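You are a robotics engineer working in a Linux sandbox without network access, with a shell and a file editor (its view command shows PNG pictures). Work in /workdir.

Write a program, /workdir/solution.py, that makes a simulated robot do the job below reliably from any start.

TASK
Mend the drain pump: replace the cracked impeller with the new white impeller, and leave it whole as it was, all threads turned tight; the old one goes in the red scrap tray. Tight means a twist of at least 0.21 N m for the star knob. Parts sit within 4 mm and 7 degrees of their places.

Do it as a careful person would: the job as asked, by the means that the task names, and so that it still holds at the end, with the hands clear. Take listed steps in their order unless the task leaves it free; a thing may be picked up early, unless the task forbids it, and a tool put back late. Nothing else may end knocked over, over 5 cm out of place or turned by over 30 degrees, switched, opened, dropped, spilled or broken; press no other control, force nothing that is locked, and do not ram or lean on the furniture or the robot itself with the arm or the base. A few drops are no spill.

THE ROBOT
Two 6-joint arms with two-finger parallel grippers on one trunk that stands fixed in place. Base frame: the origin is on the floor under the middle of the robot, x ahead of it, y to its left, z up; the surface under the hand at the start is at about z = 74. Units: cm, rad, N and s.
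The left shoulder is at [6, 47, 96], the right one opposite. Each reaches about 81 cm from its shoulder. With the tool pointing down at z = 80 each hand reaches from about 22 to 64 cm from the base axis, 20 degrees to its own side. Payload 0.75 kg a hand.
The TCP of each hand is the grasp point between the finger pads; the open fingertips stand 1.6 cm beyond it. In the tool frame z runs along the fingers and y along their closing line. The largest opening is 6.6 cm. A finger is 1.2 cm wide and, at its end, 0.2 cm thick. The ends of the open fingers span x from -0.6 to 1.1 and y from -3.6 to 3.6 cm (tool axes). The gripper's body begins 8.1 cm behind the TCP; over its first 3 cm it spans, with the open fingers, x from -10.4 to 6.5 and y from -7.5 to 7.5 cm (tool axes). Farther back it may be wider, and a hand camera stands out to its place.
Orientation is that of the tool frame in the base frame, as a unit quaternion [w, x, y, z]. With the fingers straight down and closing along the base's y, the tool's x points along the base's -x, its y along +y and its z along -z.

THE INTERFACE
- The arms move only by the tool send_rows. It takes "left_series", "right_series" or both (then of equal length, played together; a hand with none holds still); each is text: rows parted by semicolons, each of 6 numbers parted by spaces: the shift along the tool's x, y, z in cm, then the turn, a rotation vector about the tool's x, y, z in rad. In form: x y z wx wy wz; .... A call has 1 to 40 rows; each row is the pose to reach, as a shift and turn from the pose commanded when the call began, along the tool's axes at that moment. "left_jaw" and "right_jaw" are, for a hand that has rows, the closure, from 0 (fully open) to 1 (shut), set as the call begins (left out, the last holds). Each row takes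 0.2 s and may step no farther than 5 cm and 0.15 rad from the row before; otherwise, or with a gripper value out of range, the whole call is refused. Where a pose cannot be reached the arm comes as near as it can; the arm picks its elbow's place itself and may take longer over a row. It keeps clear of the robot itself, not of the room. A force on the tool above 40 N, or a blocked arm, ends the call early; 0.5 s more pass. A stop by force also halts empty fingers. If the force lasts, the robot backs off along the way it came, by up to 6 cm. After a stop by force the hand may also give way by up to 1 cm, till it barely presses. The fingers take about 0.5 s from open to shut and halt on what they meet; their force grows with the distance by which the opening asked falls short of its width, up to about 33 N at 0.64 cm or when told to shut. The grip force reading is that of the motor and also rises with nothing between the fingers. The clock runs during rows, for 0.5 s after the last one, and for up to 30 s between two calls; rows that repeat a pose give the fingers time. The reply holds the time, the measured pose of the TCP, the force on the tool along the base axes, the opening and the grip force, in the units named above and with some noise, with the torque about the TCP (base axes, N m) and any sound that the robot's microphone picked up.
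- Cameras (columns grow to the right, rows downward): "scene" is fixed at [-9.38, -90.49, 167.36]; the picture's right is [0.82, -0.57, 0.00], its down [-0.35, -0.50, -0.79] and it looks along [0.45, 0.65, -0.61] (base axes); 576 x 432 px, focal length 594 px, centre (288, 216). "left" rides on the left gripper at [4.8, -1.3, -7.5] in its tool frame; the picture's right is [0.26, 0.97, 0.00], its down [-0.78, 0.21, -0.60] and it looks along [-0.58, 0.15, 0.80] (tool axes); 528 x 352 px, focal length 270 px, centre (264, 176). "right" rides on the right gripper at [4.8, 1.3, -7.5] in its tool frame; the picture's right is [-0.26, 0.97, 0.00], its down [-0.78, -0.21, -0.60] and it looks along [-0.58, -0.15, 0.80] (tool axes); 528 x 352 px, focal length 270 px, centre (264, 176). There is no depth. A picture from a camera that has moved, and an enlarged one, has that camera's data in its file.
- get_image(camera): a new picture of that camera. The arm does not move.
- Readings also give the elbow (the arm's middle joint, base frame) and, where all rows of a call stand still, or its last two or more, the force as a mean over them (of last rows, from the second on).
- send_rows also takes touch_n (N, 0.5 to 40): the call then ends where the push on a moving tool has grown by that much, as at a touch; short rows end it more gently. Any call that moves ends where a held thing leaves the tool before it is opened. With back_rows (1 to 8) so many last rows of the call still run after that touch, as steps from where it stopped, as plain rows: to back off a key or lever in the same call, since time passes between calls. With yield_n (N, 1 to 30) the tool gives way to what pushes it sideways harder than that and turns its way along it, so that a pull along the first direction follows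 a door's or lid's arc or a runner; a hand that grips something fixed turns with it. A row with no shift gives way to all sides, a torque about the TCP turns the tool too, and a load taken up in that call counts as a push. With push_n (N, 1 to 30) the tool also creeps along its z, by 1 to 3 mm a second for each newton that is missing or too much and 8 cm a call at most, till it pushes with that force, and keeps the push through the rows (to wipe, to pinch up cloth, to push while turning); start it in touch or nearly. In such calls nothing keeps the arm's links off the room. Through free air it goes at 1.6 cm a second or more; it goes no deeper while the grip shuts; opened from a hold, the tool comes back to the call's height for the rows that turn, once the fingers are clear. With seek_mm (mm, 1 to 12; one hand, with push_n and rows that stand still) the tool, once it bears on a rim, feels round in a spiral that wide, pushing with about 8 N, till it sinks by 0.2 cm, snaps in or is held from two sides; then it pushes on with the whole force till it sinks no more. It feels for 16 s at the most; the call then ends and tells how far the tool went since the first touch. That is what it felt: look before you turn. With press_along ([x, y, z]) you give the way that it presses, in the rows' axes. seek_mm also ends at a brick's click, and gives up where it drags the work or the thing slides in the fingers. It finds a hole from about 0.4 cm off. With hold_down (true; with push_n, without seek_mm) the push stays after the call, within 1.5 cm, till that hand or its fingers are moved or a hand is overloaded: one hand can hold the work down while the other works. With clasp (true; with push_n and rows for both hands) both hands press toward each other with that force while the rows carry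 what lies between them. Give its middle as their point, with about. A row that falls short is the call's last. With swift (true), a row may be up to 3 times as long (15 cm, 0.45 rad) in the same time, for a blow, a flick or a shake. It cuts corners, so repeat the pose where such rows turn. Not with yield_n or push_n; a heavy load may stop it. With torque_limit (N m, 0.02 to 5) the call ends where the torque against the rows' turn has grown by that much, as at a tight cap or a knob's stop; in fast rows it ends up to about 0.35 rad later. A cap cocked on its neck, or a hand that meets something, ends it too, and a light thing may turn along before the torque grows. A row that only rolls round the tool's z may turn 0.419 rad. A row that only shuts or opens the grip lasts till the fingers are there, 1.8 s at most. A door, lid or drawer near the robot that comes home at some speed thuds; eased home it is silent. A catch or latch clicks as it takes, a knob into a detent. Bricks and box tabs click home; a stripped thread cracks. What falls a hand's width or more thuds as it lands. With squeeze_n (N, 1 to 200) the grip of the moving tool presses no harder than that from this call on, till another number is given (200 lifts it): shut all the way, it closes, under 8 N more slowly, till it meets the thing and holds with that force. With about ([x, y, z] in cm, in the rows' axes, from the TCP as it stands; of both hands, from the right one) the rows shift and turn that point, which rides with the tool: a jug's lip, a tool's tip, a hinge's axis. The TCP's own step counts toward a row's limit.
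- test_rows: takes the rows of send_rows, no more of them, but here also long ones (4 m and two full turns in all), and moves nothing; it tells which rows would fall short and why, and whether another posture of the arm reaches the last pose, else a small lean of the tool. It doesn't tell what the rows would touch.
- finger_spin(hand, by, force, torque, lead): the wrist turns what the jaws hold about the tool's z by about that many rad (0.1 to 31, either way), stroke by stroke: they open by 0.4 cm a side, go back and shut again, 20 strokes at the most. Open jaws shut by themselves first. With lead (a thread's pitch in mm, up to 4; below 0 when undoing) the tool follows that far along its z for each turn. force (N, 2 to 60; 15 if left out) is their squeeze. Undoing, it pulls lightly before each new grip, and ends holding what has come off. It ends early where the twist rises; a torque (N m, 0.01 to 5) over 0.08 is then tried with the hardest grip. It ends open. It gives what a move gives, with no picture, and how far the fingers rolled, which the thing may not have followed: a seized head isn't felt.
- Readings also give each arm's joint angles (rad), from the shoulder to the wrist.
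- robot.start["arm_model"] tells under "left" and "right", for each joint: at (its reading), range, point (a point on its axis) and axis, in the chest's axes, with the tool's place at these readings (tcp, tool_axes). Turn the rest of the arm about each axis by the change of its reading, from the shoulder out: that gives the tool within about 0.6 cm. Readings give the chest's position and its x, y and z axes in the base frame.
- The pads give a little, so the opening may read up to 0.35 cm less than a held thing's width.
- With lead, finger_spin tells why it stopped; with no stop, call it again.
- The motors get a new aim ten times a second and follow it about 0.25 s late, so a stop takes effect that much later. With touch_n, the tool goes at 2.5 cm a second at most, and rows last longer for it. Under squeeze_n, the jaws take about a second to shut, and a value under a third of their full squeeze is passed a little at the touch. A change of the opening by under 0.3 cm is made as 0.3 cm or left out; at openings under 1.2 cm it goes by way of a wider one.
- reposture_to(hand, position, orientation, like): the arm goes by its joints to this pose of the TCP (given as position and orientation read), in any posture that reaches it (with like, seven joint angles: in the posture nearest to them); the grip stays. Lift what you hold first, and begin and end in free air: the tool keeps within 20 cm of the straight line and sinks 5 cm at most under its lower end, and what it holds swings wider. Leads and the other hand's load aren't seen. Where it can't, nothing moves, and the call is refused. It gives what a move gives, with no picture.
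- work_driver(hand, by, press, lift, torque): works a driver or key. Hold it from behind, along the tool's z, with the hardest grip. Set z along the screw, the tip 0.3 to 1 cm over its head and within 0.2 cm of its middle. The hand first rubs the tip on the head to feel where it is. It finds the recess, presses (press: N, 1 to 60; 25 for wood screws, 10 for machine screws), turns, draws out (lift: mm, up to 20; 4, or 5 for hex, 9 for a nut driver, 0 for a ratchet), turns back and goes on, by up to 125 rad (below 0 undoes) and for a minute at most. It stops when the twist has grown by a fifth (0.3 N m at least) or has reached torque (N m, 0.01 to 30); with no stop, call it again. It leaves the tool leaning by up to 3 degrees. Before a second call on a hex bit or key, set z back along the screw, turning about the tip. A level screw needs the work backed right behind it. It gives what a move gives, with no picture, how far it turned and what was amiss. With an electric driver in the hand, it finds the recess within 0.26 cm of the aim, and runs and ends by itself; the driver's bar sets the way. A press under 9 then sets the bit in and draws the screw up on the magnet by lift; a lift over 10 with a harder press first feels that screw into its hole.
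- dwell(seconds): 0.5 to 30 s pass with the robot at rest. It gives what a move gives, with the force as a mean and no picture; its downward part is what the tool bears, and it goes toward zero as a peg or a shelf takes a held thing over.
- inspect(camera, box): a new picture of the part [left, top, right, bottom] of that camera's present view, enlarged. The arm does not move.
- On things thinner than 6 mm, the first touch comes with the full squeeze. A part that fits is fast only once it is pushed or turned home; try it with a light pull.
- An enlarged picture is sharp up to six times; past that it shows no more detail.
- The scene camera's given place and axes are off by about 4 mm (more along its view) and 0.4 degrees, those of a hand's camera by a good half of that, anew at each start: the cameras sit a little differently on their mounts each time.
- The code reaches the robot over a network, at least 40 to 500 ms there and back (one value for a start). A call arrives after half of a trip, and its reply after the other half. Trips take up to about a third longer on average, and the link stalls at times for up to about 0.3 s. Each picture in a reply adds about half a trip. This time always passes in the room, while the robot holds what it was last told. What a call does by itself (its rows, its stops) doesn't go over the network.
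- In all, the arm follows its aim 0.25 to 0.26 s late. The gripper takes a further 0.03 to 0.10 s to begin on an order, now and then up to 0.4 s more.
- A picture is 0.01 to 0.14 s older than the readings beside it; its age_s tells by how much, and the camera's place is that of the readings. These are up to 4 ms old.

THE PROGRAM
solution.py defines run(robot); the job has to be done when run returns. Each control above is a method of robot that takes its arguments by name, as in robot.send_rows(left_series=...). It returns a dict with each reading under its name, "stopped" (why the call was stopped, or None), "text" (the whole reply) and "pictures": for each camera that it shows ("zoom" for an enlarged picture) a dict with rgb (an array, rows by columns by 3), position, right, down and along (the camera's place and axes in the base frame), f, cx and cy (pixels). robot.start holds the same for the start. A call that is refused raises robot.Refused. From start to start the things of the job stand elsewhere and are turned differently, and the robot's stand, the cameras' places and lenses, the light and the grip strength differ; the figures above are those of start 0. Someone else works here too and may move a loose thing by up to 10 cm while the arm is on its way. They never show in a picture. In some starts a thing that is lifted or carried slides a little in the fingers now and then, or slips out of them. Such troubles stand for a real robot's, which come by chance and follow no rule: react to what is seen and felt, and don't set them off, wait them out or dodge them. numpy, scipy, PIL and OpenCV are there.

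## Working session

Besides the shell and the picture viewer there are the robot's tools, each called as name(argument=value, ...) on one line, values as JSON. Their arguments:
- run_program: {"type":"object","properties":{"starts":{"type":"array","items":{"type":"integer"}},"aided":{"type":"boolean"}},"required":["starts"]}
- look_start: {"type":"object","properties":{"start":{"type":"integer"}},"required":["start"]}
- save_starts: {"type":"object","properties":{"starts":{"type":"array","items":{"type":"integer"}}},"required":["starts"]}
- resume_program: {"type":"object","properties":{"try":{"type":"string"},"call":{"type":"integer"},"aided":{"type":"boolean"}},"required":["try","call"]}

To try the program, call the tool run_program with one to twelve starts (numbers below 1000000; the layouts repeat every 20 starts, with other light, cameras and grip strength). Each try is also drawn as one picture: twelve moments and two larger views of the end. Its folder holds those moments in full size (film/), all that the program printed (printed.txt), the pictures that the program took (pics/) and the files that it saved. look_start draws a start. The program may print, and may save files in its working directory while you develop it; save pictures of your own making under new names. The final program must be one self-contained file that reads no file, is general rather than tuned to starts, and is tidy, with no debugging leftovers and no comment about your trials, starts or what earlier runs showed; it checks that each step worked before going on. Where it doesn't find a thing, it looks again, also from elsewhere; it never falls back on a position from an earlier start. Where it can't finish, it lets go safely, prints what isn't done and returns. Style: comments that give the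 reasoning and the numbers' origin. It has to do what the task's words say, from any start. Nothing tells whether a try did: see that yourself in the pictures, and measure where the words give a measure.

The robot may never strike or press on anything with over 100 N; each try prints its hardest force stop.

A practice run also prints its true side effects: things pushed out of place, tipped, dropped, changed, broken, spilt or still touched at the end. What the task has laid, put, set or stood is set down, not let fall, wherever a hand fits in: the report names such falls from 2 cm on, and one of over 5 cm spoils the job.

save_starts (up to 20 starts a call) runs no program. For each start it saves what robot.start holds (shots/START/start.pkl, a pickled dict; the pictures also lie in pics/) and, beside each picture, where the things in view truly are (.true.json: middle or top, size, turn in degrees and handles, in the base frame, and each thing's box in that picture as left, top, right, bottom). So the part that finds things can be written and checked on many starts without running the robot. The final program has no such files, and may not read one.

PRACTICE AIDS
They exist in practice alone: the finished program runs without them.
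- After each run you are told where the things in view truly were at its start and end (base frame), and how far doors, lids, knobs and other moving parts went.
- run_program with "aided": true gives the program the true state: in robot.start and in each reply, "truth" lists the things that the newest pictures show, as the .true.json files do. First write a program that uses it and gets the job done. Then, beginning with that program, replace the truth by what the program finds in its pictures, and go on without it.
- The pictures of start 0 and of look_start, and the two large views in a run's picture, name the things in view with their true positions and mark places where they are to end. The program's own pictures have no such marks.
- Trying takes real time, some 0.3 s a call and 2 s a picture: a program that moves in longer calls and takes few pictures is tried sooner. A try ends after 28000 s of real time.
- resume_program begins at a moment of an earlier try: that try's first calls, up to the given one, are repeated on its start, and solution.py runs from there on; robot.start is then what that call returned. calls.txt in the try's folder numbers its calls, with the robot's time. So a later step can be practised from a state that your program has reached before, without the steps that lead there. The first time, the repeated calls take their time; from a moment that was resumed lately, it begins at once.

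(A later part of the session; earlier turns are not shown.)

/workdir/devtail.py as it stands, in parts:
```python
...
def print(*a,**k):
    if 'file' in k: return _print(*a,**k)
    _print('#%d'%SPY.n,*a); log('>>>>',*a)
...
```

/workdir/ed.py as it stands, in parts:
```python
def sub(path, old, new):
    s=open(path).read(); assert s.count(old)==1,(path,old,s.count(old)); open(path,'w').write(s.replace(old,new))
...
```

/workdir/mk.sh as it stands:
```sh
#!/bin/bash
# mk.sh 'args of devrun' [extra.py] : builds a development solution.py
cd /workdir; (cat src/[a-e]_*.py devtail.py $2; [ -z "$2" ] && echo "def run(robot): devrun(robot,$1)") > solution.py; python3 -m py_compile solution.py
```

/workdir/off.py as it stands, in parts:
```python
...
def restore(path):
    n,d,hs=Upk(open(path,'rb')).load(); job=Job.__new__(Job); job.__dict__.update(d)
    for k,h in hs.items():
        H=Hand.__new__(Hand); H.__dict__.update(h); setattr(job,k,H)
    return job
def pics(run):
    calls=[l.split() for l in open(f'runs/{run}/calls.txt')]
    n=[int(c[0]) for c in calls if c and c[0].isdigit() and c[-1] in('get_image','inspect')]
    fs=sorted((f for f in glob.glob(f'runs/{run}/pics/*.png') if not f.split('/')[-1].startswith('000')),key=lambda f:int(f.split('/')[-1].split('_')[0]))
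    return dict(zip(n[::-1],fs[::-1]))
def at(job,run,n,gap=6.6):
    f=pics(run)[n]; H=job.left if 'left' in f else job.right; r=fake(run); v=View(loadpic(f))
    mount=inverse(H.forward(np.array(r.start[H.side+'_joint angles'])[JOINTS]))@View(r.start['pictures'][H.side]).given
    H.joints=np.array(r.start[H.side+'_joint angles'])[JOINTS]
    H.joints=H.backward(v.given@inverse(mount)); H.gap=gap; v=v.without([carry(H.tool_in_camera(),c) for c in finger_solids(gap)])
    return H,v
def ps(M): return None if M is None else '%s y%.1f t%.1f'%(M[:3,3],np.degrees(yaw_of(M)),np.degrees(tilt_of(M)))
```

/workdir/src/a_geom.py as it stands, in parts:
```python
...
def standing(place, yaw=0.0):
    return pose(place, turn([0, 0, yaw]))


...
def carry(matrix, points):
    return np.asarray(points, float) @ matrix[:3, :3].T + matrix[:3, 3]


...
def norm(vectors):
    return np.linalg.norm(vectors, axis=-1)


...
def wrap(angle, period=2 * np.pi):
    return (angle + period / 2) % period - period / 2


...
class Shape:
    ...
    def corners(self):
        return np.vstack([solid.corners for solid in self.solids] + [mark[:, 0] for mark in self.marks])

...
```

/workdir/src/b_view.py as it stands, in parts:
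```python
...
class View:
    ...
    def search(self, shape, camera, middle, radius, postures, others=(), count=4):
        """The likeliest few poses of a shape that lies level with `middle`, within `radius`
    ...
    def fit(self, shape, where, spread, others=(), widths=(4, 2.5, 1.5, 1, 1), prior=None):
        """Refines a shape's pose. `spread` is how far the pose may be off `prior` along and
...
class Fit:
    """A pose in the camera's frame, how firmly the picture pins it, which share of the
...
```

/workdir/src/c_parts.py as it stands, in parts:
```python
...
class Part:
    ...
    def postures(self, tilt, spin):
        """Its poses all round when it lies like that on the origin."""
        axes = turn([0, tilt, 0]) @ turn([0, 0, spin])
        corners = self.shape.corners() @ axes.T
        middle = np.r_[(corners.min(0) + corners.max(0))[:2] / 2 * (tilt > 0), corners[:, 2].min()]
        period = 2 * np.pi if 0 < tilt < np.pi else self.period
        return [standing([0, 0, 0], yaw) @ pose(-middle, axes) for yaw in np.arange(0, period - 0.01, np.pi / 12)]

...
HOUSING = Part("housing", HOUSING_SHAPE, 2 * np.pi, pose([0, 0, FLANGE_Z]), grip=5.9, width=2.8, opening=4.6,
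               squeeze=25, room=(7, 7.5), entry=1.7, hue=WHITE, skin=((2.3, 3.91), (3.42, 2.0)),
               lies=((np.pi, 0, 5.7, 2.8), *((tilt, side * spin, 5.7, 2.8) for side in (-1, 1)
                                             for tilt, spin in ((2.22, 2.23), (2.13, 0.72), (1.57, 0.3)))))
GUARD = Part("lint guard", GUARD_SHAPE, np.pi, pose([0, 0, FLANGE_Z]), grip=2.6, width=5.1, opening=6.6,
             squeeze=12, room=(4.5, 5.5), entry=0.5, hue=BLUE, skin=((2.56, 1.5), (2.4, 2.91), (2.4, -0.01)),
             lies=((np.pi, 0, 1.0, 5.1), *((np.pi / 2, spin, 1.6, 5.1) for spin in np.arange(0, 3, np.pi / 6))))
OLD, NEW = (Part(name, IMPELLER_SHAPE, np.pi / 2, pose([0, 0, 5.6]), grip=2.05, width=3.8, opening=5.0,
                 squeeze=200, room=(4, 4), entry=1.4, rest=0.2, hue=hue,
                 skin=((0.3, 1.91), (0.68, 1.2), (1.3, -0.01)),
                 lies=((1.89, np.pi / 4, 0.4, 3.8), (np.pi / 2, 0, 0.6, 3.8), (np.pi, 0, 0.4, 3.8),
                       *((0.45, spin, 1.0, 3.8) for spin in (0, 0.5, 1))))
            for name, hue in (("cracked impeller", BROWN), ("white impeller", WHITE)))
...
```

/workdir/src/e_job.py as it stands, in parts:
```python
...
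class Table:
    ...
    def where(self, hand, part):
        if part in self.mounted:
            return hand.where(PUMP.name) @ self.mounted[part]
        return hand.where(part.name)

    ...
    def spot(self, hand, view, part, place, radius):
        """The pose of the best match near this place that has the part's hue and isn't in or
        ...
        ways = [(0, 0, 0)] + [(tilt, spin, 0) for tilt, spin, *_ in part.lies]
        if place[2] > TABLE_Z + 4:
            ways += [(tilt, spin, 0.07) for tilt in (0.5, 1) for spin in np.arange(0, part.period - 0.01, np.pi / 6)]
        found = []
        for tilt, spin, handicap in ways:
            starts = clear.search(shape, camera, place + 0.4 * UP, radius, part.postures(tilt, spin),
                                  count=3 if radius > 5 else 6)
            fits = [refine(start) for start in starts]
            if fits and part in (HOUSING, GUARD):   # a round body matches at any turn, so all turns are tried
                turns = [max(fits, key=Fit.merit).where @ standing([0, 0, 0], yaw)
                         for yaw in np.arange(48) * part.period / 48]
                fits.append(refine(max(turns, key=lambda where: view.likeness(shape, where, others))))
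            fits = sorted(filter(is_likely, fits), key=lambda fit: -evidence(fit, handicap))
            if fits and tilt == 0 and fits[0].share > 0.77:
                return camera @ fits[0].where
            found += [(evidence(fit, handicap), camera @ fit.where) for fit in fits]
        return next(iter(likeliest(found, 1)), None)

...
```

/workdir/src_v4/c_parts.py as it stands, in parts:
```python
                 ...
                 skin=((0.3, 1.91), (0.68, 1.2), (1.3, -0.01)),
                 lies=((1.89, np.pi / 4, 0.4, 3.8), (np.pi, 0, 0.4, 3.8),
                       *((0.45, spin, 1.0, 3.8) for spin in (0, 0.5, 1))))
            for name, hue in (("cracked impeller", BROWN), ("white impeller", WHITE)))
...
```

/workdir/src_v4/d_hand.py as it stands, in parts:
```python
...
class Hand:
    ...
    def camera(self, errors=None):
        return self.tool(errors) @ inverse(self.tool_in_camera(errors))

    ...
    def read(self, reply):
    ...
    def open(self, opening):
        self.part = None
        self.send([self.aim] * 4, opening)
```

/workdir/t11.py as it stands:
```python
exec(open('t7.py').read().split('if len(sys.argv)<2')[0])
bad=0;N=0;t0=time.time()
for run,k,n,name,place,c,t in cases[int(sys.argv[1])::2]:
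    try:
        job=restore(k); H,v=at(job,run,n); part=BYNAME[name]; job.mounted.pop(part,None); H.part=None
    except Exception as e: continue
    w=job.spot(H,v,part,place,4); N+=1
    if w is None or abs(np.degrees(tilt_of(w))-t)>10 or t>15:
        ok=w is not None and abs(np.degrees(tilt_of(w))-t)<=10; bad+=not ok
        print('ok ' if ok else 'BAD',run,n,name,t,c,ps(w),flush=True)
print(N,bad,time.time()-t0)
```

```bash
cd /workdir && grep -v -e settled -e test_rows runs/061_start40/log.txt | cut -c1-220 | head -40; ls runs/061_start40 | head -30
```

```text
=== STEP 7 fitting the white impeller attempt 3 cpu 2
   #692 r obs pump True 0.83/226 [ 33.17 -15.2   74.  ] y4.6 t0.1
--- recovered []
   #694 spot white impeller [ 47.58 -22.56  74.  ] [(0.65, 87), (0.66, 85), (0.63, 73), (0.57, 74), (0.44, 101), (0.44, 99)] [ 47.53 -22.65  76.47] y-93.5 t87.8
   #696 spot white impeller [ 47.42 -23.34  74.18] [(0.71, 115), (0.7, 118), (0.68, 102), (0.63, 105), (0.48, 105), (0.4, 138)] [ 47.49 -22.77  76.52] y-90.5 t88.6
   #696 r obs white impeller True 0.71/123 [ 47.47 -22.76  76.54] y-89.3 t88.8
      truth impeller [48.0, -23.9, 75.8] y-8.0 t90
   #701 spot white impeller [ 47.39 -23.46  74.24] [(0.62, 232), (0.49, 256), (0.49, 244), (0.45, 262), (0.46, 250), (0.42, 254)] [ 47.89 -22.98  76.18] y-58.6 t104.1
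   #701 r obs white impeller True 0.66/230 [ 47.93 -22.91  76.13] y-59.8 t102.9
   #705 r obs white impeller True 0.56/237 [ 47.94 -22.87  76.13] y-59.9 t102.7
   #707 r obs white impeller False 0.48/311 [ 47.94 -22.87  76.13] y-59.9 t102.7
   FAIL see the white impeller isn't where it was share 0.48 310
>>>> Setback in fitting the white impeller : the white impeller isn't where it was
     at fit_impeller:1608 > fetch:1258 > take_fallen:1239 > see:973
CKPT 7_4 707
      truth motor [33.4, -15.5, 77.5] y-85.0 t0 | housing [26.1, -41.5, 77.3] y-85.0 t0 | impeller [48.0, -23.9, 75.8] y-8.0 t90 | knob [28.7, -55.2, 76.5] y24.0 t0 | knob [38.2, -51.2, 76.5] y23.0 t0 | impeller [54.1, 1
=== STEP 7 fitting the white impeller attempt 4 cpu 18
   #714 r obs pump True 0.82/228 [ 33.16 -15.2   74.  ] y4.6 t0.1
--- recovered []
   #716 spot white impeller [ 47.94 -22.87  74.  ] [(0.68, 85), (0.65, 74), (0.56, 78), (0.57, 72), (0.55, 72), (0.47, 93)] [ 47.52 -22.63  76.54] y-91.1 t88.8
   #718 spot white impeller [ 47.45 -23.32  74.24] [(0.68, 121), (0.66, 113), (0.63, 107), (0.61, 104), (0.49, 101), (0.4, 147)] [ 47.51 -22.68  76.56] y-89.7 t89.2
   #718 r obs white impeller True 0.69/123 [ 47.53 -22.68  76.52] y-89.8 t88.9
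      truth impeller [48.0, -23.9, 75.8] y-8.0 t90
   #723 spot white impeller [ 47.45 -23.38  74.22] [(0.54, 244), (0.52, 232), (0.44, 247), (0.46, 218), (0.42, 252), (0.44, 227)] [ 47.71 -24.41  76.45] y122.4 t110.9
   #723 r obs white impeller True 0.61/100 [ 47.73 -24.36  76.43] y125.7 t111.8
   #733 r obs white impeller False 0.26/229 [ 47.73 -24.36  76.43] y125.7 t111.8
   FAIL see the white impeller isn't where it was share 0.26 229
>>>> Setback in fitting the white impeller : the white impeller isn't where it was
     at fit_impeller:1608 > fetch:1258 > take_fallen:1239 > see:973
CKPT 7_5 733
      truth motor [33.4, -15.5, 77.5] y-85.0 t0 | guard [33.3, -31.4, 75.4] y-86.0 t0 | housing [26.1, -41.5, 77.3] y-85.0 t0 | impeller [48.0, -23.9, 75.8] y-8.0 t90 | knob [28.7, -55.2, 76.5] y24.0 t0 | knob [38.2, -51
=== STEP 7 fitting the white impeller attempt 5 cpu 34
   #740 r obs pump True 0.83/230 [ 33.16 -15.2   74.  ] y4.7 t0.1
--- recovered []
   #742 spot white impeller [ 47.53 -22.68  74.  ] [(0.69, 76), (0.62, 89), (0.62, 88), (0.61, 85), (0.6, 85), (0.55, 72)] [ 47.57 -22.67  76.55] y-53.3 t107.3
   #744 spot white impeller [ 47.57 -23.34  74.11] [(0.74, 120), (0.72, 120), (0.65, 109), (0.64, 101), (0.58, 96), (0.42, 132)] [ 47.67 -22.69  76.43] y-91.2 t88.8
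   #744 r obs white impeller True 0.72/118 [ 47.66 -22.68  76.44] y-90.6 t88.9
      truth impeller [48.0, -23.9, 75.8] y-8.0 t90
   #749 spot white impeller [ 47.57 -23.37  74.14] [(0.55, 234), (0.54, 235), (0.5, 250), (0.46, 255), (0.44, 252), (0.45, 244)] [ 48.22 -23.25  76.06] y89.2 t88.9
   #749 r obs white impeller True 0.64/113 [ 48.24 -23.15  76.01] y87.4 t88.6
calls.txt
ck_7_4.pkl
ck_7_5.pkl
ck_7_6.pkl
ck_7_7.pkl
ck_7_8.pkl
d0694_spotwhiteimpeller.jpg
d0696_spotwhiteimpeller.jpg
d0701_spotwhiteimpeller.jpg
d0705_whiteimpeller.jpg
d0707_fail.jpg
d0716_spotwhiteimpeller.jpg
d0718_spotwhiteimpeller.jpg
d0723_spotwhiteimpeller.jpg
d0733_fail.jpg
d0742_spotwhiteimpeller.jpg
d0744_spotwhiteimpeller.jpg
d0749_spotwhiteimpeller.jpg
d0757_fail.jpg
d0766_spotwhiteimpeller.jpg
d0768_spotwhiteimpeller.jpg
d0773_spotwhiteimpeller.jpg
d0781_fail.jpg
d0790_spotwhiteimpeller.jpg
d0792_spotwhiteimpeller.jpg
d0797_spotwhiteimpeller.jpg
d0801_whiteimpeller.jpg
d0805_fail.jpg
film
film.png
```

```bash
cd /workdir && export OMP_NUM_THREADS=1 OPENBLAS_NUM_THREADS=1 && python3 - <<'EOF'
exec(open('off.py').read())
run='061_start40'; P=pics(run)
rows=[]
for n,nm in ((696,'spotwhiteimpeller'),(701,'spotwhiteimpeller'),(707,'fail'),(723,'spotwhiteimpeller')):
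    a=cv2.imread(P[n]); b=cv2.imread(f'runs/{run}/d{n:04d}_{nm}.jpg')
    g=(b[...,1].astype(int)-b[...,0]>120)&(b[...,1].astype(int)-b[...,2]>120); ys,xs=np.nonzero(g); x,y=int(np.median(xs)),int(np.median(ys))
    sl=np.s_[max(0,y-70):max(0,y-70)+140,x-70:x+70]
    rows.append(np.vstack([cv2.resize(i[sl],(420,420),interpolation=cv2.INTER_CUBIC) for i in (a,b)]))
cv2.imwrite('m0.png',np.hstack(rows))
EOF
```

```text
(no output)
```

View /workdir/m0.png

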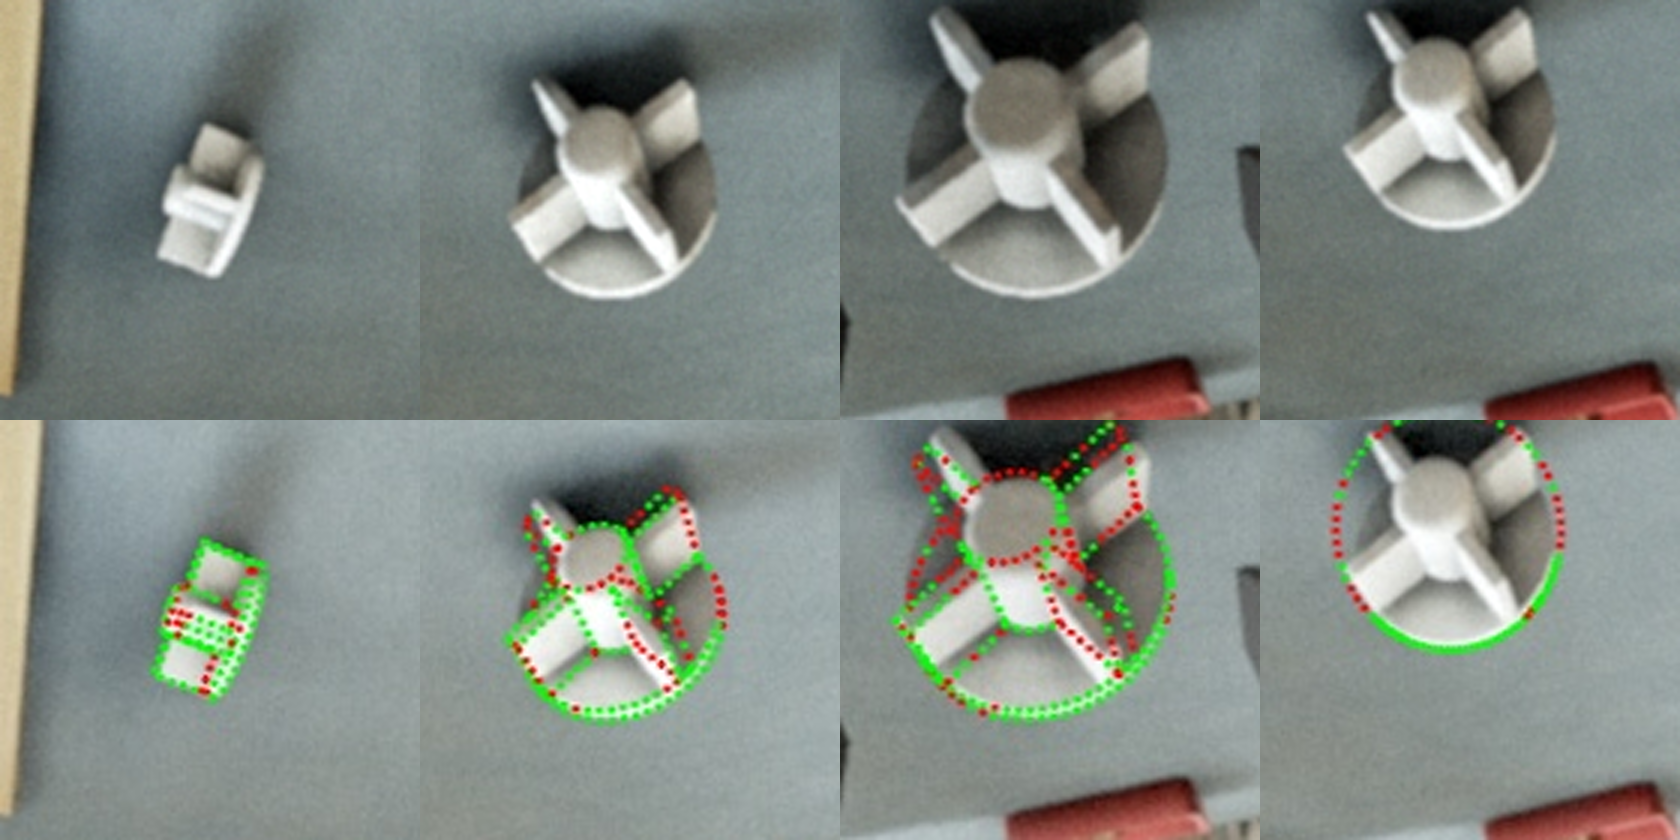

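```bash
cd /workdir && export OMP_NUM_THREADS=1 OPENBLAS_NUM_THREADS=1 && cat > t12.py <<'EOF'
exec(open('off.py').read())
run='061_start40'
rng=np.random.default_rng(0)
for n,ck in ((701,'7_4'),(723,'7_5'),(749,'7_6'),(696,'7_4')):
    job=restore(f'runs/{run}/ck_{ck}.pkl'); H,v=at(job,run,n); cam=H.camera(); sh=NEW.shape
    S=[]
    for z in (73.6,74,74.4,74.8):
      for spin in np.arange(0,1.5,0.2):
        P=[standing([0,0,0],y)@NEW.postures(np.pi/2,spin)[0] for y in np.radians([-110,-100,-90,-80,-70])]
        S+=v.search(sh,cam,np.array([47.5,-23.4,z]),2.5,P,count=2)
    F=sorted((v.fit(sh,s,[0.7,0.7,0.7,0.1,0.1,0.2],(),(5,4,2.5,1.5,1,1)) for s in S),key=Fit.merit)[::-1]
    for f in F[:3]:
        w=cam@f.where; print(n,'%.2f/%d'%(f.share,f.count),ps(w),'axis',w[:3,2],'spin %.0f'%np.degrees(wrap(np.arctan2(w[2,1],-w[2,0]),np.pi/2)),'low %.2f'%carry(w,sh.corners())[:,2].min(),'dist %.1f'%norm(f.where[:3,3]))
EOF
python3 t12.py
```

```text
701 0.78/249 [ 48.02 -22.95  76.01] y-72.6 t91.7 axis [-0.14 -0.99 -0.03] spin 26 low 74.10 dist 16.3
701 0.78/250 [ 48.01 -22.95  76.01] y-72.2 t91.6 axis [-0.14 -0.99 -0.03] spin 26 low 74.10 dist 16.3
701 0.78/246 [ 48.03 -22.91  75.99] y-72.6 t91.8 axis [-0.15 -0.99 -0.03] spin 26 low 74.08 dist 16.4
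723 0.79/245 [ 48.17 -22.91  76.05] y-72.3 t92.0 axis [-0.15 -0.99 -0.03] spin 26 low 74.14 dist 16.4
723 0.80/235 [ 48.18 -22.9   76.04] y-72.5 t91.9 axis [-0.16 -0.99 -0.03] spin 26 low 74.13 dist 16.4
723 0.80/235 [ 48.17 -22.9   76.04] y-72.3 t91.9 axis [-0.15 -0.99 -0.03] spin 26 low 74.13 dist 16.4
749 0.79/248 [ 48.24 -22.91  76.08] y-72.3 t92.1 axis [-0.14 -0.99 -0.04] spin 26 low 74.17 dist 16.2
749 0.78/251 [ 48.25 -22.88  76.06] y-72.3 t92.1 axis [-0.15 -0.99 -0.04] spin 26 low 74.15 dist 16.2
749 0.79/244 [ 48.25 -22.89  76.07] y-72.3 t92.1 axis [-0.14 -0.99 -0.04] spin 26 low 74.16 dist 16.2
696 0.76/128 [ 47.63 -22.73  76.44] y-72.5 t89.0 axis [-0.14 -0.99  0.02] spin 26 low 74.54 dist 23.3
696 0.76/123 [ 47.58 -22.73  76.5 ] y-72.2 t89.1 axis [-0.13 -0.99  0.02] spin 25 low 74.59 dist 23.2
696 0.75/126 [ 47.67 -22.71  76.31] y-72.4 t88.9 axis [-0.13 -0.99  0.02] spin 25 low 74.41 dist 23.4
```

```bash
cd /workdir && export OMP_NUM_THREADS=1 OPENBLAS_NUM_THREADS=1 && python3 - <<'EOF'
from ed import *
sub('src/c_parts.py','''lies=((1.89, np.pi / 4, 0.4, 3.8), (np.pi / 2, 0, 0.6, 3.8), (np.pi, 0, 0.4, 3.8),
                       *((0.45, spin, 1.0, 3.8) for spin in (0, 0.5, 1))))''','''lies=((1.89, np.pi / 4, 0.4, 3.8), (np.pi, 0, 0.4, 3.8),
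                       *((tilt, spin, 0.4, 3.8) for tilt in (0.45, np.pi / 2) for spin in (0, 0.5, 1))))''')
sub('src/e_job.py','''            if fits and part in (HOUSING, GUARD):   # a round body matches at any turn, so all turns are tried
''','''            if fits:    # a round body matches at any turn, so all turns are tried
''')
EOF
cat > t13.py <<'EOF'
exec(open('off.py').read())
run='061_start40'
for n,ck,pl in ((696,'7_4',[47.42,-23.34,74.18]),(701,'7_4',[47.39,-23.46,74.24]),(723,'7_5',[47.45,-23.38,74.22]),(749,'7_6',[47.57,-23.37,74.14])):
    job=restore(f'runs/{run}/ck_7_4.pkl'); H,v=at(job,run,n); t=time.time()
    print(n,ps(job.spot(H,v,NEW,np.array(pl),4)),time.time()-t)
EOF
python3 t13.py; ./mk.sh "'058_start40','7_3',7"
```

```text
696 [ 47.66 -22.72  76.36] y17.3 t88.8 3.2662312984466553
701 [ 48.03 -22.9   75.98] y17.4 t91.7 5.559622764587402
723 [ 48.01 -22.92  75.98] y-72.7 t91.7 5.609099864959717
749 [ 48.04 -22.87  75.96] y-72.4 t91.9 5.734508275985718
```

resume_program(try="058_start40", call=685, aided=true)

```text
start 40: the program ran to its end; ended at 1989 s after 71 calls; force stops 0; side effects: none; picture: runs/062_start40/film.png
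truly, at the start (base frame, cm): pump motor middle [49.0, -9.0, 77.5], turned -90.0 degrees; pump housing middle [47.6, -9.0, 82.6], turned -90.0 degrees; white impeller middle [50.6, -42.1, 75.8], turned -54.0 degrees; star knob middle [49.0, -3.3, 82.5], turned -90.0 degrees; star knob middle [49.0, -14.7, 82.5], turned -90.0 degrees; scrap top [53.0, 16.0, 74.4], turned -90.0 degrees; red scrap tray middle [53.0, 16.0, 75.2], turned -90.0 degrees; spares board middle [50.3, -35.8, 75.1], turned -89.0 degrees
truly, at the end (base frame, cm): pump motor middle [33.4, -15.5, 77.5], turned -85.0 degrees; lint guard middle [33.3, -31.4, 75.4], turned -86.0 degrees; pump housing middle [26.1, -41.5, 77.3], turned -85.0 degrees; white impeller middle [33.4, -15.5, 80.6], turned -86.0 degrees; star knob middle [38.2, -51.2, 76.5], turned 23.0 degrees; cracked impeller middle [54.1, 16.6, 75.4], turned -32.0 degrees; spares board middle [50.9, -36.3, 75.1], turned -87.0 degrees; red scrap tray middle [53.1, 16.0, 75.2], turned -90.0 degrees; drain pump leaflet middle [78.3, -14.8, 87.3], turned -89.0 degrees
#756 done up to 8 cpu 35
```

```bash
cd /workdir && export OMP_NUM_THREADS=1 OPENBLAS_NUM_THREADS=1 && (python3 t11.py 0 > o0.txt & python3 t11.py 1 > o1.txt; wait); cat o0.txt o1.txt | sort | grep -v '^ok'; rm -rf src_v5; cp -r src src_v5; ./mk.sh None
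```

```text
97 0 96.36589527130127
98 2 103.15813374519348
BAD 054_start5 481 first knob 0.0 [ 20.6 -51.8  76.5] None
BAD 054_start5 508 first knob 0.0 [ 20.6 -51.8  76.5] None
```

save_starts(starts=[46,47,48,49,50,51,52,53,54,55,56,57])

```text
shots/46: start.pkl, pics/000_scene.true.json, pics/000_right.true.json, pics/000_left.true.json
shots/47: start.pkl, pics/000_scene.true.json, pics/000_right.true.json, pics/000_left.true.json
shots/48: start.pkl, pics/000_scene.true.json, pics/000_right.true.json, pics/000_left.true.json
shots/49: start.pkl, pics/000_scene.true.json, pics/000_right.true.json, pics/000_left.true.json
shots/50: start.pkl, pics/000_scene.true.json, pics/000_right.true.json, pics/000_left.true.json
shots/51: start.pkl, pics/000_scene.true.json, pics/000_right.true.json, pics/000_left.true.json
shots/52: start.pkl, pics/000_scene.true.json, pics/000_right.true.json, pics/000_left.true.json
shots/53: start.pkl, pics/000_scene.true.json, pics/000_right.true.json, pics/000_left.true.json
shots/54: start.pkl, pics/000_scene.true.json, pics/000_right.true.json, pics/000_left.true.json
shots/55: start.pkl, pics/000_scene.true.json, pics/000_right.true.json, pics/000_left.true.json
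shots/56: start.pkl, pics/000_scene.true.json, pics/000_right.true.json, pics/000_left.true.json
shots/57: start.pkl, pics/000_scene.true.json, pics/000_right.true.json, pics/000_left.true.json
```

run_program(starts=[46,47,48,49,50,51,52,53,54,55,56,57], aided=true)

```text
start 46: the program ran to its end; ended at 1797 s after 779 calls; force stops 0; side effects: none; picture: runs/064_start46/film.png
truly, at the start (base frame, cm): pump motor middle [49.0, -9.0, 77.5], turned -90.0 degrees; pump housing middle [47.6, -9.0, 82.6], turned -90.0 degrees; white impeller middle [46.1, -36.7, 75.7], turned -78.0 degrees; star knob middle [49.0, -3.3, 82.5], turned -90.0 degrees; star knob middle [49.0, -14.7, 82.5], turned -90.0 degrees; scrap top [53.0, 16.0, 74.4], turned -90.0 degrees; red scrap tray middle [53.0, 16.0, 75.2], turned -90.0 degrees; spares board middle [53.0, -34.0, 75.1], turned -90.0 degrees
truly, at the end (base frame, cm): pump motor middle [48.6, -8.8, 77.5], turned -90.0 degrees; pump housing middle [47.2, -8.8, 82.6], turned -90.0 degrees; star knob middle [48.6, -3.1, 82.5], turned 85.0 degrees; star knob middle [48.6, -14.5, 82.5], turned -144.0 degrees; cracked impeller middle [53.1, 14.5, 75.4], turned -34.0 degrees; scrap top [53.1, 15.9, 74.4], turned -90.0 degrees; spares board middle [53.0, -34.0, 75.1], turned -90.0 degrees; red scrap tray middle [53.1, 15.9, 75.2], turned -90.0 degrees
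#479 Setback in screwing on the first knob : the first knob slipped out of the fingers
#628 The first knob is tight at 0.42 N m.
#757 The second knob is tight at 0.38 N m.
#779 done up to 13 cpu 63

start 47: the program ran to its end; ended at 1686 s after 703 calls; force stops 0; side effects: none; picture: runs/064_start47/film.png
truly, at the start (base frame, cm): pump motor middle [49.0, -9.0, 77.5], turned -90.0 degrees; pump housing middle [47.6, -9.0, 82.6], turned -90.0 degrees; white impeller middle [53.0, -30.9, 75.8], turned -91.0 degrees; star knob middle [49.0, -3.3, 82.5], turned -90.0 degrees; star knob middle [49.0, -14.7, 82.5], turned -90.0 degrees; scrap top [53.0, 16.0, 74.4], turned -90.0 degrees; red scrap tray middle [53.0, 16.0, 75.2], turned -90.0 degrees; spares board middle [52.9, -34.4, 75.1], turned -91.0 degrees
truly, at the end (base frame, cm): pump motor middle [48.9, -8.9, 77.5], turned -89.0 degrees; star knob middle [49.0, -14.6, 82.5], turned 101.0 degrees; cracked impeller middle [54.9, 16.4, 75.4], turned -32.0 degrees; scrap top [53.1, 15.9, 74.4], turned -90.0 degrees; spares board middle [52.9, -34.4, 75.1], turned -91.0 degrees; red scrap tray middle [53.1, 15.9, 75.2], turned -90.0 degrees
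#348 Setback in fitting the white impeller : the white impeller isn't where it was
#562 The first knob is tight at 0.39 N m.
#681 The second knob is tight at 0.51 N m.
#703 done up to 13 cpu 43

start 48: the program ran to its end; ended at 1770 s after 718 calls; force stops 0; side effects: none; picture: runs/064_start48/film.png
truly, at the start (base frame, cm): pump motor middle [49.0, -19.0, 77.5], turned -90.0 degrees; pump housing middle [47.6, -19.0, 82.6], turned -90.0 degrees; white impeller middle [50.7, -48.3, 75.8], turned -166.0 degrees; star knob middle [49.0, -13.3, 82.5], turned -90.0 degrees; star knob middle [49.0, -24.7, 82.5], turned -90.0 degrees; scrap top [53.0, 6.0, 74.4], turned -90.0 degrees; red scrap tray middle [53.0, 6.0, 75.2], turned -90.0 degrees; spares board middle [52.1, -46.7, 75.1], turned -95.0 degrees
truly, at the end (base frame, cm): pump motor middle [49.6, -19.5, 77.5], turned -90.0 degrees; pump housing middle [48.2, -19.4, 82.6], turned -90.0 degrees; star knob middle [49.6, -13.8, 82.5], turned 82.0 degrees; star knob middle [49.6, -25.2, 82.5], turned 37.0 degrees; cracked impeller middle [57.3, 5.1, 76.3], turned -29.0 degrees; scrap top [53.9, 5.4, 74.4], turned -91.0 degrees; spares board middle [52.1, -46.7, 75.1], turned -95.0 degrees
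#560 The first knob is tight at 0.41 N m.
#698 The second knob is tight at 0.38 N m.
#718 done up to 13 cpu 65

start 49: the program ran to its end; ended at 1777 s after 705 calls; force stops 0; side effects: none; picture: runs/064_start49/film.png
truly, at the start (base frame, cm): pump motor middle [49.0, -9.0, 77.5], turned -90.0 degrees; pump housing middle [47.6, -9.0, 82.6], turned -90.0 degrees; white impeller middle [54.4, -40.5, 75.8], turned 70.0 degrees; star knob middle [49.0, -3.3, 82.5], turned -90.0 degrees; star knob middle [49.0, -14.7, 82.5], turned -90.0 degrees; scrap top [53.0, 16.0, 74.4], turned -90.0 degrees; red scrap tray middle [53.0, 16.0, 75.2], turned -90.0 degrees
truly, at the end (base frame, cm): pump motor middle [48.8, -8.6, 77.5], turned -89.0 degrees; pump housing middle [47.3, -8.6, 82.6], turned -89.0 degrees; star knob middle [48.7, -2.9, 82.5], turned 98.0 degrees; star knob middle [48.9, -14.3, 82.5], turned 100.0 degrees; cracked impeller middle [53.0, 15.5, 75.4], turned -33.0 degrees; scrap top [53.0, 16.0, 74.4], turned -90.0 degrees; spares board middle [51.3, -38.2, 75.1], turned -101.0 degrees; red scrap tray middle [53.0, 16.0, 75.2], turned -90.0 degrees
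#567 The first knob is tight at 0.42 N m.
#682 The second knob is tight at 0.40 N m.
#705 done up to 13 cpu 44

start 50: the program ran to its end; ended at 1524 s after 679 calls; force stops 0; side effects: none; picture: runs/064_start50/film.png
truly, at the start (base frame, cm): pump motor middle [49.0, -9.0, 77.5], turned -90.0 degrees; pump housing middle [47.6, -9.0, 82.6], turned -90.0 degrees; white impeller middle [53.0, -30.5, 75.8], turned -90.0 degrees; star knob middle [49.0, -3.3, 82.5], turned -90.0 degrees; star knob middle [49.0, -14.7, 82.5], turned -90.0 degrees; scrap top [50.4, 20.2, 74.4], turned -92.0 degrees; red scrap tray middle [50.4, 20.2, 75.2], turned -92.0 degrees; spares board middle [53.0, -34.0, 75.1], turned -90.0 degrees
truly, at the end (base frame, cm): pump motor middle [49.6, -9.3, 77.5], turned -90.0 degrees; star knob middle [49.6, -3.6, 82.5], turned 95.0 degrees; cracked impeller middle [49.2, 21.6, 75.4], turned -29.0 degrees; scrap top [50.6, 20.1, 74.4], turned -92.0 degrees; spares board middle [53.0, -34.0, 75.1], turned -90.0 degrees; red scrap tray middle [50.6, 20.1, 75.2], turned -92.0 degrees
#546 The first knob is tight at 0.47 N m.
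#659 The second knob is tight at 0.46 N m.
#679 done up to 13 cpu 45

start 51: the program ran to its end; ended at 1922 s after 810 calls; force stops 0; side effects: none; picture: runs/064_start51/film.png
truly, at the start (base frame, cm): pump motor middle [54.0, -14.0, 77.5], turned -90.0 degrees; pump housing middle [52.6, -14.0, 82.6], turned -90.0 degrees; white impeller middle [52.3, -40.9, 75.8], turned -22.0 degrees; star knob middle [54.0, -8.3, 82.5], turned -90.0 degrees; star knob middle [54.0, -19.7, 82.5], turned -90.0 degrees; scrap top [58.0, 11.0, 74.4], turned -90.0 degrees; red scrap tray middle [58.0, 11.0, 75.2], turned -90.0 degrees
truly, at the end (base frame, cm): pump motor middle [53.8, -13.0, 77.5], turned -89.0 degrees; pump housing middle [52.4, -13.0, 82.6], turned -89.0 degrees; white impeller middle [53.8, -13.0, 80.6], turned 2.0 degrees; star knob middle [53.7, -7.3, 82.5], turned 101.0 degrees; star knob middle [53.9, -18.7, 82.5], turned 40.0 degrees; cracked impeller middle [61.7, 9.6, 75.4], turned -31.0 degrees; scrap top [58.7, 11.1, 74.4], turned -89.0 degrees; spares board middle [58.0, -39.0, 75.1], turned -90.0 degrees
#128 Setback in taking off the first knob : the first knob slipped out of the fingers
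#155 Setback in taking off the first knob : the fingers don't get round the first knob
#180 Setback in taking off the first knob : the fingers don't get round the first knob
#660 The first knob is tight at 0.37 N m.
#790 The second knob is tight at 0.38 N m.
#810 done up to 13 cpu 62

start 52: the program ran to its end; ended at 1674 s after 722 calls; force stops 0; side effects: none; picture: runs/064_start52/film.png
truly, at the start (base frame, cm): pump motor middle [49.0, -14.0, 77.5], turned -90.0 degrees; pump housing middle [47.6, -14.0, 82.6], turned -90.0 degrees; white impeller middle [53.1, -45.5, 75.8], turned -71.0 degrees; star knob middle [49.0, -8.3, 82.5], turned -90.0 degrees; star knob middle [49.0, -19.7, 82.5], turned -90.0 degrees; scrap top [52.6, 15.1, 74.4], turned -85.0 degrees; spares board middle [51.7, -41.3, 75.1], turned -91.0 degrees; red scrap tray middle [52.6, 15.1, 75.2], turned -85.0 degrees; drain pump leaflet middle [79.0, -20.5, 87.3], turned -85.0 degrees
truly, at the end (base frame, cm): pump motor middle [49.0, -13.9, 77.5], turned -90.0 degrees; pump housing middle [47.6, -13.9, 82.6], turned -89.0 degrees; star knob middle [49.0, -8.2, 82.5], turned 98.0 degrees; star knob middle [49.1, -19.6, 82.5], turned 38.0 degrees; cracked impeller middle [54.5, 14.1, 75.4], turned -33.0 degrees; scrap top [52.8, 15.1, 74.4], turned -85.0 degrees; spares board middle [51.7, -41.3, 75.1], turned -91.0 degrees; red scrap tray middle [52.8, 15.1, 75.2], turned -85.0 degrees
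#573 The first knob is tight at 0.43 N m.
#701 The second knob is tight at 0.38 N m.
#722 done up to 13 cpu 43

start 53: the program ran to its end; ended at 1730 s after 710 calls; force stops 0; side effects: none; picture: runs/064_start53/film.png
truly, at the start (base frame, cm): pump motor middle [49.0, -19.0, 77.5], turned -90.0 degrees; pump housing middle [47.6, -19.0, 82.6], turned -90.0 degrees; white impeller middle [57.9, -46.7, 75.8], turned -157.0 degrees; star knob middle [49.0, -13.3, 82.5], turned -90.0 degrees; star knob middle [49.0, -24.7, 82.5], turned -90.0 degrees; scrap top [53.0, 6.0, 74.4], turned -90.0 degrees; red scrap tray middle [53.0, 6.0, 75.2], turned -90.0 degrees
truly, at the end (base frame, cm): pump motor middle [48.6, -18.8, 77.5], turned -89.0 degrees; pump housing middle [47.2, -18.8, 82.6], turned -89.0 degrees; white impeller middle [48.6, -18.8, 80.6], turned -89.0 degrees; cracked impeller middle [52.1, 4.1, 75.4], turned -42.0 degrees; scrap top [53.0, 6.0, 74.4], turned -90.0 degrees; spares board middle [53.0, -44.0, 75.1], turned -90.0 degrees
#565 The first knob is tight at 0.39 N m.
#688 The second knob is tight at 0.36 N m.
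#710 done up to 13 cpu 62

start 54: the program ran to its end; ended at 1569 s after 700 calls; force stops 0; side effects: none; picture: runs/064_start54/film.png
truly, at the start (base frame, cm): pump motor middle [49.0, -9.0, 77.5], turned -90.0 degrees; pump housing middle [47.6, -9.0, 82.6], turned -90.0 degrees; white impeller middle [53.0, -30.5, 75.8], turned -90.0 degrees; star knob middle [49.0, -3.3, 82.5], turned -90.0 degrees; star knob middle [49.0, -14.7, 82.5], turned -90.0 degrees; scrap top [51.4, 20.8, 74.4], turned -78.0 degrees; red scrap tray middle [51.4, 20.8, 75.2], turned -78.0 degrees; spares board middle [53.0, -34.0, 75.1], turned -90.0 degrees
truly, at the end (base frame, cm): pump motor middle [48.5, -8.6, 77.5], turned -89.0 degrees; pump housing middle [47.0, -8.6, 82.6], turned -89.0 degrees; star knob middle [48.4, -2.9, 82.5], turned 100.0 degrees; star knob middle [48.6, -14.3, 82.5], turned 35.0 degrees; cracked impeller middle [51.3, 21.0, 75.4], turned -30.0 degrees; scrap top [51.5, 20.7, 74.4], turned -78.0 degrees; spares board middle [53.0, -34.0, 75.1], turned -90.0 degrees; red scrap tray middle [51.5, 20.7, 75.2], turned -78.0 degrees
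#565 The first knob is tight at 0.43 N m.
#677 The second knob is tight at 0.38 N m.
#700 done up to 13 cpu 43

start 55: the program ran to its end; ended at 1800 s after 705 calls; force stops 0; side effects: none; picture: runs/064_start55/film.png
truly, at the start (base frame, cm): pump motor middle [49.0, -9.0, 77.5], turned -90.0 degrees; pump housing middle [47.6, -9.0, 82.6], turned -90.0 degrees; white impeller middle [51.8, -38.6, 75.8], turned -96.0 degrees; star knob middle [49.0, -3.3, 82.5], turned -90.0 degrees; star knob middle [49.0, -14.7, 82.5], turned -90.0 degrees; scrap top [53.0, 16.0, 74.4], turned -90.0 degrees; red scrap tray middle [53.0, 16.0, 75.2], turned -90.0 degrees
truly, at the end (base frame, cm): pump motor middle [48.7, -8.5, 77.5], turned -89.0 degrees; pump housing middle [47.3, -8.5, 82.6], turned -89.0 degrees; star knob middle [48.8, -14.2, 82.5], turned 24.0 degrees; cracked impeller middle [53.8, 14.2, 75.4], turned -35.0 degrees; scrap top [53.2, 15.9, 74.4], turned -90.0 degrees; spares board middle [50.8, -36.4, 75.1], turned -80.0 degrees; red scrap tray middle [53.2, 15.9, 75.2], turned -90.0 degrees
#559 The first knob is tight at 0.35 N m.
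#682 The second knob is tight at 0.45 N m.
#705 done up to 13 cpu 44

start 56: the program ran to its end; ended at 1591 s after 680 calls; force stops 0; side effects: none; picture: runs/064_start56/film.png
truly, at the start (base frame, cm): pump motor middle [49.0, -14.0, 77.5], turned -90.0 degrees; pump housing middle [47.6, -14.0, 82.6], turned -90.0 degrees; white impeller middle [53.0, -35.5, 75.8], turned -90.0 degrees; star knob middle [49.0, -8.3, 82.5], turned -90.0 degrees; star knob middle [49.0, -19.7, 82.5], turned -90.0 degrees; scrap top [53.0, 11.0, 74.4], turned -90.0 degrees; red scrap tray middle [53.0, 11.0, 75.2], turned -90.0 degrees; spares board middle [53.0, -39.0, 75.1], turned -90.0 degrees; drain pump leaflet middle [78.3, -22.8, 87.3], turned -91.0 degrees
truly, at the end (base frame, cm): pump motor middle [48.8, -14.0, 77.5], turned -90.0 degrees; pump housing middle [47.4, -14.0, 82.6], turned -90.0 degrees; star knob middle [48.8, -8.3, 82.5], turned 98.0 degrees; star knob middle [48.8, -19.7, 82.5], turned 42.0 degrees; cracked impeller middle [55.3, 11.2, 75.4], turned -35.0 degrees; scrap top [53.1, 10.9, 74.4], turned -90.0 degrees; spares board middle [53.0, -39.0, 75.1], turned -90.0 degrees; red scrap tray middle [53.1, 10.9, 75.2], turned -90.0 degrees
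#548 The first knob is tight at 0.37 N m.
#659 The second knob is tight at 0.41 N m.
#680 done up to 13 cpu 43

start 57: the program ran to its end; ended at 1676 s after 734 calls; force stops 0; side effects: none; picture: runs/064_start57/film.png
truly, at the start (base frame, cm): pump motor middle [49.0, -9.0, 77.5], turned -90.0 degrees; pump housing middle [47.6, -9.0, 82.6], turned -90.0 degrees; white impeller middle [50.7, -41.6, 75.8], turned 116.0 degrees; star knob middle [49.0, -3.3, 82.5], turned -90.0 degrees; star knob middle [49.0, -14.7, 82.5], turned -90.0 degrees; scrap top [53.0, 16.0, 74.4], turned -90.0 degrees; spares board middle [51.0, -39.1, 75.1], turned -85.0 degrees; red scrap tray middle [53.0, 16.0, 75.2], turned -90.0 degrees
truly, at the end (base frame, cm): pump motor middle [48.8, -8.9, 77.5], turned -90.0 degrees; pump housing middle [47.3, -8.9, 82.6], turned -90.0 degrees; star knob middle [48.8, -3.2, 82.5], turned 100.0 degrees; star knob middle [48.7, -14.6, 82.5], turned 97.0 degrees; cracked impeller middle [53.3, 15.3, 75.4], turned -33.0 degrees; scrap top [53.1, 15.9, 74.4], turned -90.0 degrees; spares board middle [51.0, -39.1, 75.1], turned -85.0 degrees; red scrap tray middle [53.1, 15.9, 75.2], turned -90.0 degrees
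#321 Setback in scrapping the cracked impeller : the red tray isn't where it was
#574 The first knob is tight at 0.41 N m.
#595 Setback in screwing on the second knob : the second knob slipped out of the fingers
#715 The second knob is tight at 0.36 N m.
#734 done up to 13 cpu 47
```

```bash
cd /workdir && for s in 48 51 57 56; do echo "#### $s"; sed -n '/=== STEP 6/,/=== STEP 7/p' runs/064_start$s/log.txt | grep -v -e test_rows -e settled | grep -E "tray|spot|obs cracked|hold|push \[-0. -0. -1|truth|Setback" | cut -c1-230; done
```

```text
#### 48
   #272 tray [56.02  5.52 74.  ]
   #306 hold cracked impeller True 0.70/259 [-0.99  0.03 -1.95] y88.6 t44.3
   #318 hold cracked impeller True 0.78/252 [-1.04  0.03 -1.93] y89.0 t45.2
   #322 hold cracked impeller True 0.77/261 [-1.06  0.02 -1.89] y89.1 t45.4
   #323 l push [-0. -0. -1.] goal [55.74  5.74 76.93] t 849.1 [56.44  5.11 78.74] gap 3.67 F [-0.3 -0.3  9.3] M [-0.07, -0.04, -0.02] q6 0.059
   #331 spot cracked impeller [56.67  4.95 74.  ] [(0.88, 129), (0.89, 123), (0.88, 122), (0.89, 120), (0.88, 123), (0.87, 122)] [57.14  5.22 75.41] y157.5 t39.7
   #333 spot cracked impeller [56.7   5.22 73.8 ] [(0.87, 163), (0.87, 160), (0.86, 158), (0.86, 157), (0.87, 149), (0.82, 155)] [56.95  5.55 75.33] y-23.1 t39.0
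   #333 l obs cracked impeller True 0.86/161 [56.91  5.58 75.42] y-23.0 t39.6
      truth impeller [50.7, -48.3, 75.8] y-166.0 t0 | impeller [57.3, 5.1, 76.3] y-29.0 t41
   #336 tray [53.6  5.1 74. ]
      truth motor [34.7, -15.1, 77.5] y-92.0 t0 | housing [27.5, -40.9, 77.3] y-92.0 t0 | impeller [50.7, -48.3, 75.8] y-166.0 t0 | knob [30.9, -58.2, 76.5] y21.0 t0 | knob [38.7, -51.1, 76.5] y21.0 t0 | impeller [57.3, 5.1, 76.3]
#### 51
   #364 tray [60.24  9.24 74.  ]
   #396 hold cracked impeller True 0.78/297 [-1.35  0.01 -1.84] y90.0 t44.9
   #407 hold cracked impeller True 0.76/299 [-1.36  0.01 -1.87] y90.6 t45.3
   #411 hold cracked impeller True 0.78/297 [-1.38  0.   -1.85] y90.5 t45.8
   #412 l push [-0. -0. -1.] goal [60.17  9.29 77.09] t 1018.9 [60.5   9.06 77.72] gap 3.67 F [-0.8  1.4  4.5] M [0.09, -0.14, -0.01] q6 -0.012
   #420 spot cracked impeller [60.46  9.11 74.  ] [(0.95, 127), (0.95, 126), (0.95, 126), (0.93, 129), (0.94, 126), (0.94, 125)] [60.76  9.19 74.47] y59.3 t1.1
   #422 spot cracked impeller [60.75  9.19 74.03] [(0.93, 163), (0.91, 163), (0.91, 162), (0.7, 165), (0.62, 160), (0.4, 145)] [60.77  9.23 74.71] y59.6 t1.3
   #422 l obs cracked impeller True 0.92/164 [60.77  9.23 74.72] y59.5 t1.3
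      truth impeller [52.3, -40.9, 75.8] y-22.0 t0 | impeller [61.7, 9.6, 75.4] y-31.0 t0
   #426 tray [58.03 10.72 74.  ]
      truth motor [35.9, -14.3, 77.5] y-86.0 t0 | housing [28.8, -40.5, 77.3] y-85.0 t0 | impeller [52.3, -40.9, 75.8] y-22.0 t0 | knob [33.0, -56.0, 76.5] y26.0 t0 | knob [40.6, -50.5, 76.5] y-20.0 t0 | impeller [61.7, 9.6, 75.4]
#### 57
   #278 tray [53.4 16.2 74. ]
   #305 hold cracked impeller True 0.78/302 [-1.16  0.02 -1.87] y90.3 t43.3
   #317 hold cracked impeller True 0.80/310 [-1.55  0.01 -2.23] y90.4 t45.1
   #321 hold cracked impeller True 0.80/308 [-1.54  0.02 -2.24] y90.1 t45.0
>>>> Setback in scrapping the cracked impeller : the red tray isn't where it was
      truth motor [34.5, -14.0, 77.5] y-92.0 t0 | housing [27.6, -39.9, 77.3] y-91.0 t0 | impeller [50.7, -41.6, 75.8] y116.0 t0 | knob [30.7, -53.9, 76.5] y22.0 t0 | knob [39.0, -49.9, 76.5] y29.0 t0 | impeller [53.2, 16.4, 80.6]
   #336 tray [53.45 15.6  73.99]
   #337 hold cracked impeller True 0.72/312 [-1.56  0.01 -2.26] y89.9 t45.8
   #340 hold cracked impeller True 0.78/310 [-1.55  0.02 -2.23] y90.0 t45.1
   #341 l push [-0. -0. -1.] goal [53.32 15.66 77.46] t 826.0 [53.31 15.54 77.47] gap 3.7 F [-1.9  0.9  1.6] M [-0.01, -0.02, 0.02] q6 -0.049
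   #347 spot cracked impeller [53.29 15.56 73.99] [(0.83, 105), (0.83, 104), (0.84, 97), (0.8, 103), (0.8, 100), (0.8, 95)] [53.33 15.06 74.13] y55.5 t0.5
   #349 spot cracked impeller [53.33 15.07 73.71] [(0.85, 139), (0.84, 138), (0.83, 139), (0.69, 138), (0.64, 134), (0.35, 140)] [53.48 15.   74.01] y56.1 t1.0
   #349 l obs cracked impeller True 0.84/141 [53.49 15.   73.99] y56.0 t1.2
      truth impeller [50.7, -41.6, 75.8] y116.0 t0 | impeller [53.3, 15.3, 75.4] y-33.0 t0
   #367 tray [53.45 15.85 73.99]
      truth motor [34.5, -14.0, 77.5] y-92.0 t0 | guard [36.2, -29.9, 75.4] y-93.0 t0 | housing [27.6, -39.9, 77.3] y-91.0 t0 | impeller [50.7, -41.6, 75.8] y116.0 t0 | knob [30.7, -53.9, 76.5] y22.0 t0 | knob [39.0, -49.9, 76.5] 
#### 56
   #274 tray [54.64 11.33 74.  ]
   #307 hold cracked impeller True 0.75/298 [-1.34  0.02 -1.89] y90.0 t44.8
   #321 hold cracked impeller True 0.78/287 [-1.45  0.02 -1.85] y92.2 t50.7
   #325 hold cracked impeller True 0.79/286 [-1.57 -0.02 -1.73] y92.4 t53.2
   #326 l push [-0. -0. -1.] goal [54.68 11.31 77.32] t 821.8 [54.68 11.29 77.44] gap 3.69 F [-1.8 -0.1  0.4] M [-0.04, -0.03, 0.03] q6 -0.031
   #334 spot cracked impeller [54.4  11.46 73.99] [(0.89, 108), (0.89, 106), (0.88, 105), (0.89, 98), (0.62, 51), (0.35, 111)] [54.81 11.   74.33] y55.2 t0.4
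   #336 spot cracked impeller [54.81 11.   73.91] [(0.89, 148), (0.89, 145), (0.88, 147), (0.66, 147), (0.29, 152), (0.26, 144)] [54.83 11.12 74.45] y54.7 t0.1
   #336 l obs cracked impeller True 0.90/146 [54.83 11.13 74.46] y54.7 t0.1
      truth impeller [53.0, -35.5, 75.8] y-90.0 t0 | impeller [55.3, 11.2, 75.4] y-35.0 t0
   #339 tray [52.64 10.58 73.99]
      truth motor [35.1, -17.0, 77.5] y-91.0 t0 | housing [27.3, -42.9, 77.3] y-91.0 t0 | impeller [53.0, -35.5, 75.8] y-90.0 t0 | knob [30.8, -57.0, 76.5] y24.0 t0 | knob [38.7, -52.9, 76.5] y26.0 t0 | impeller [55.3, 11.2, 75.4]
```

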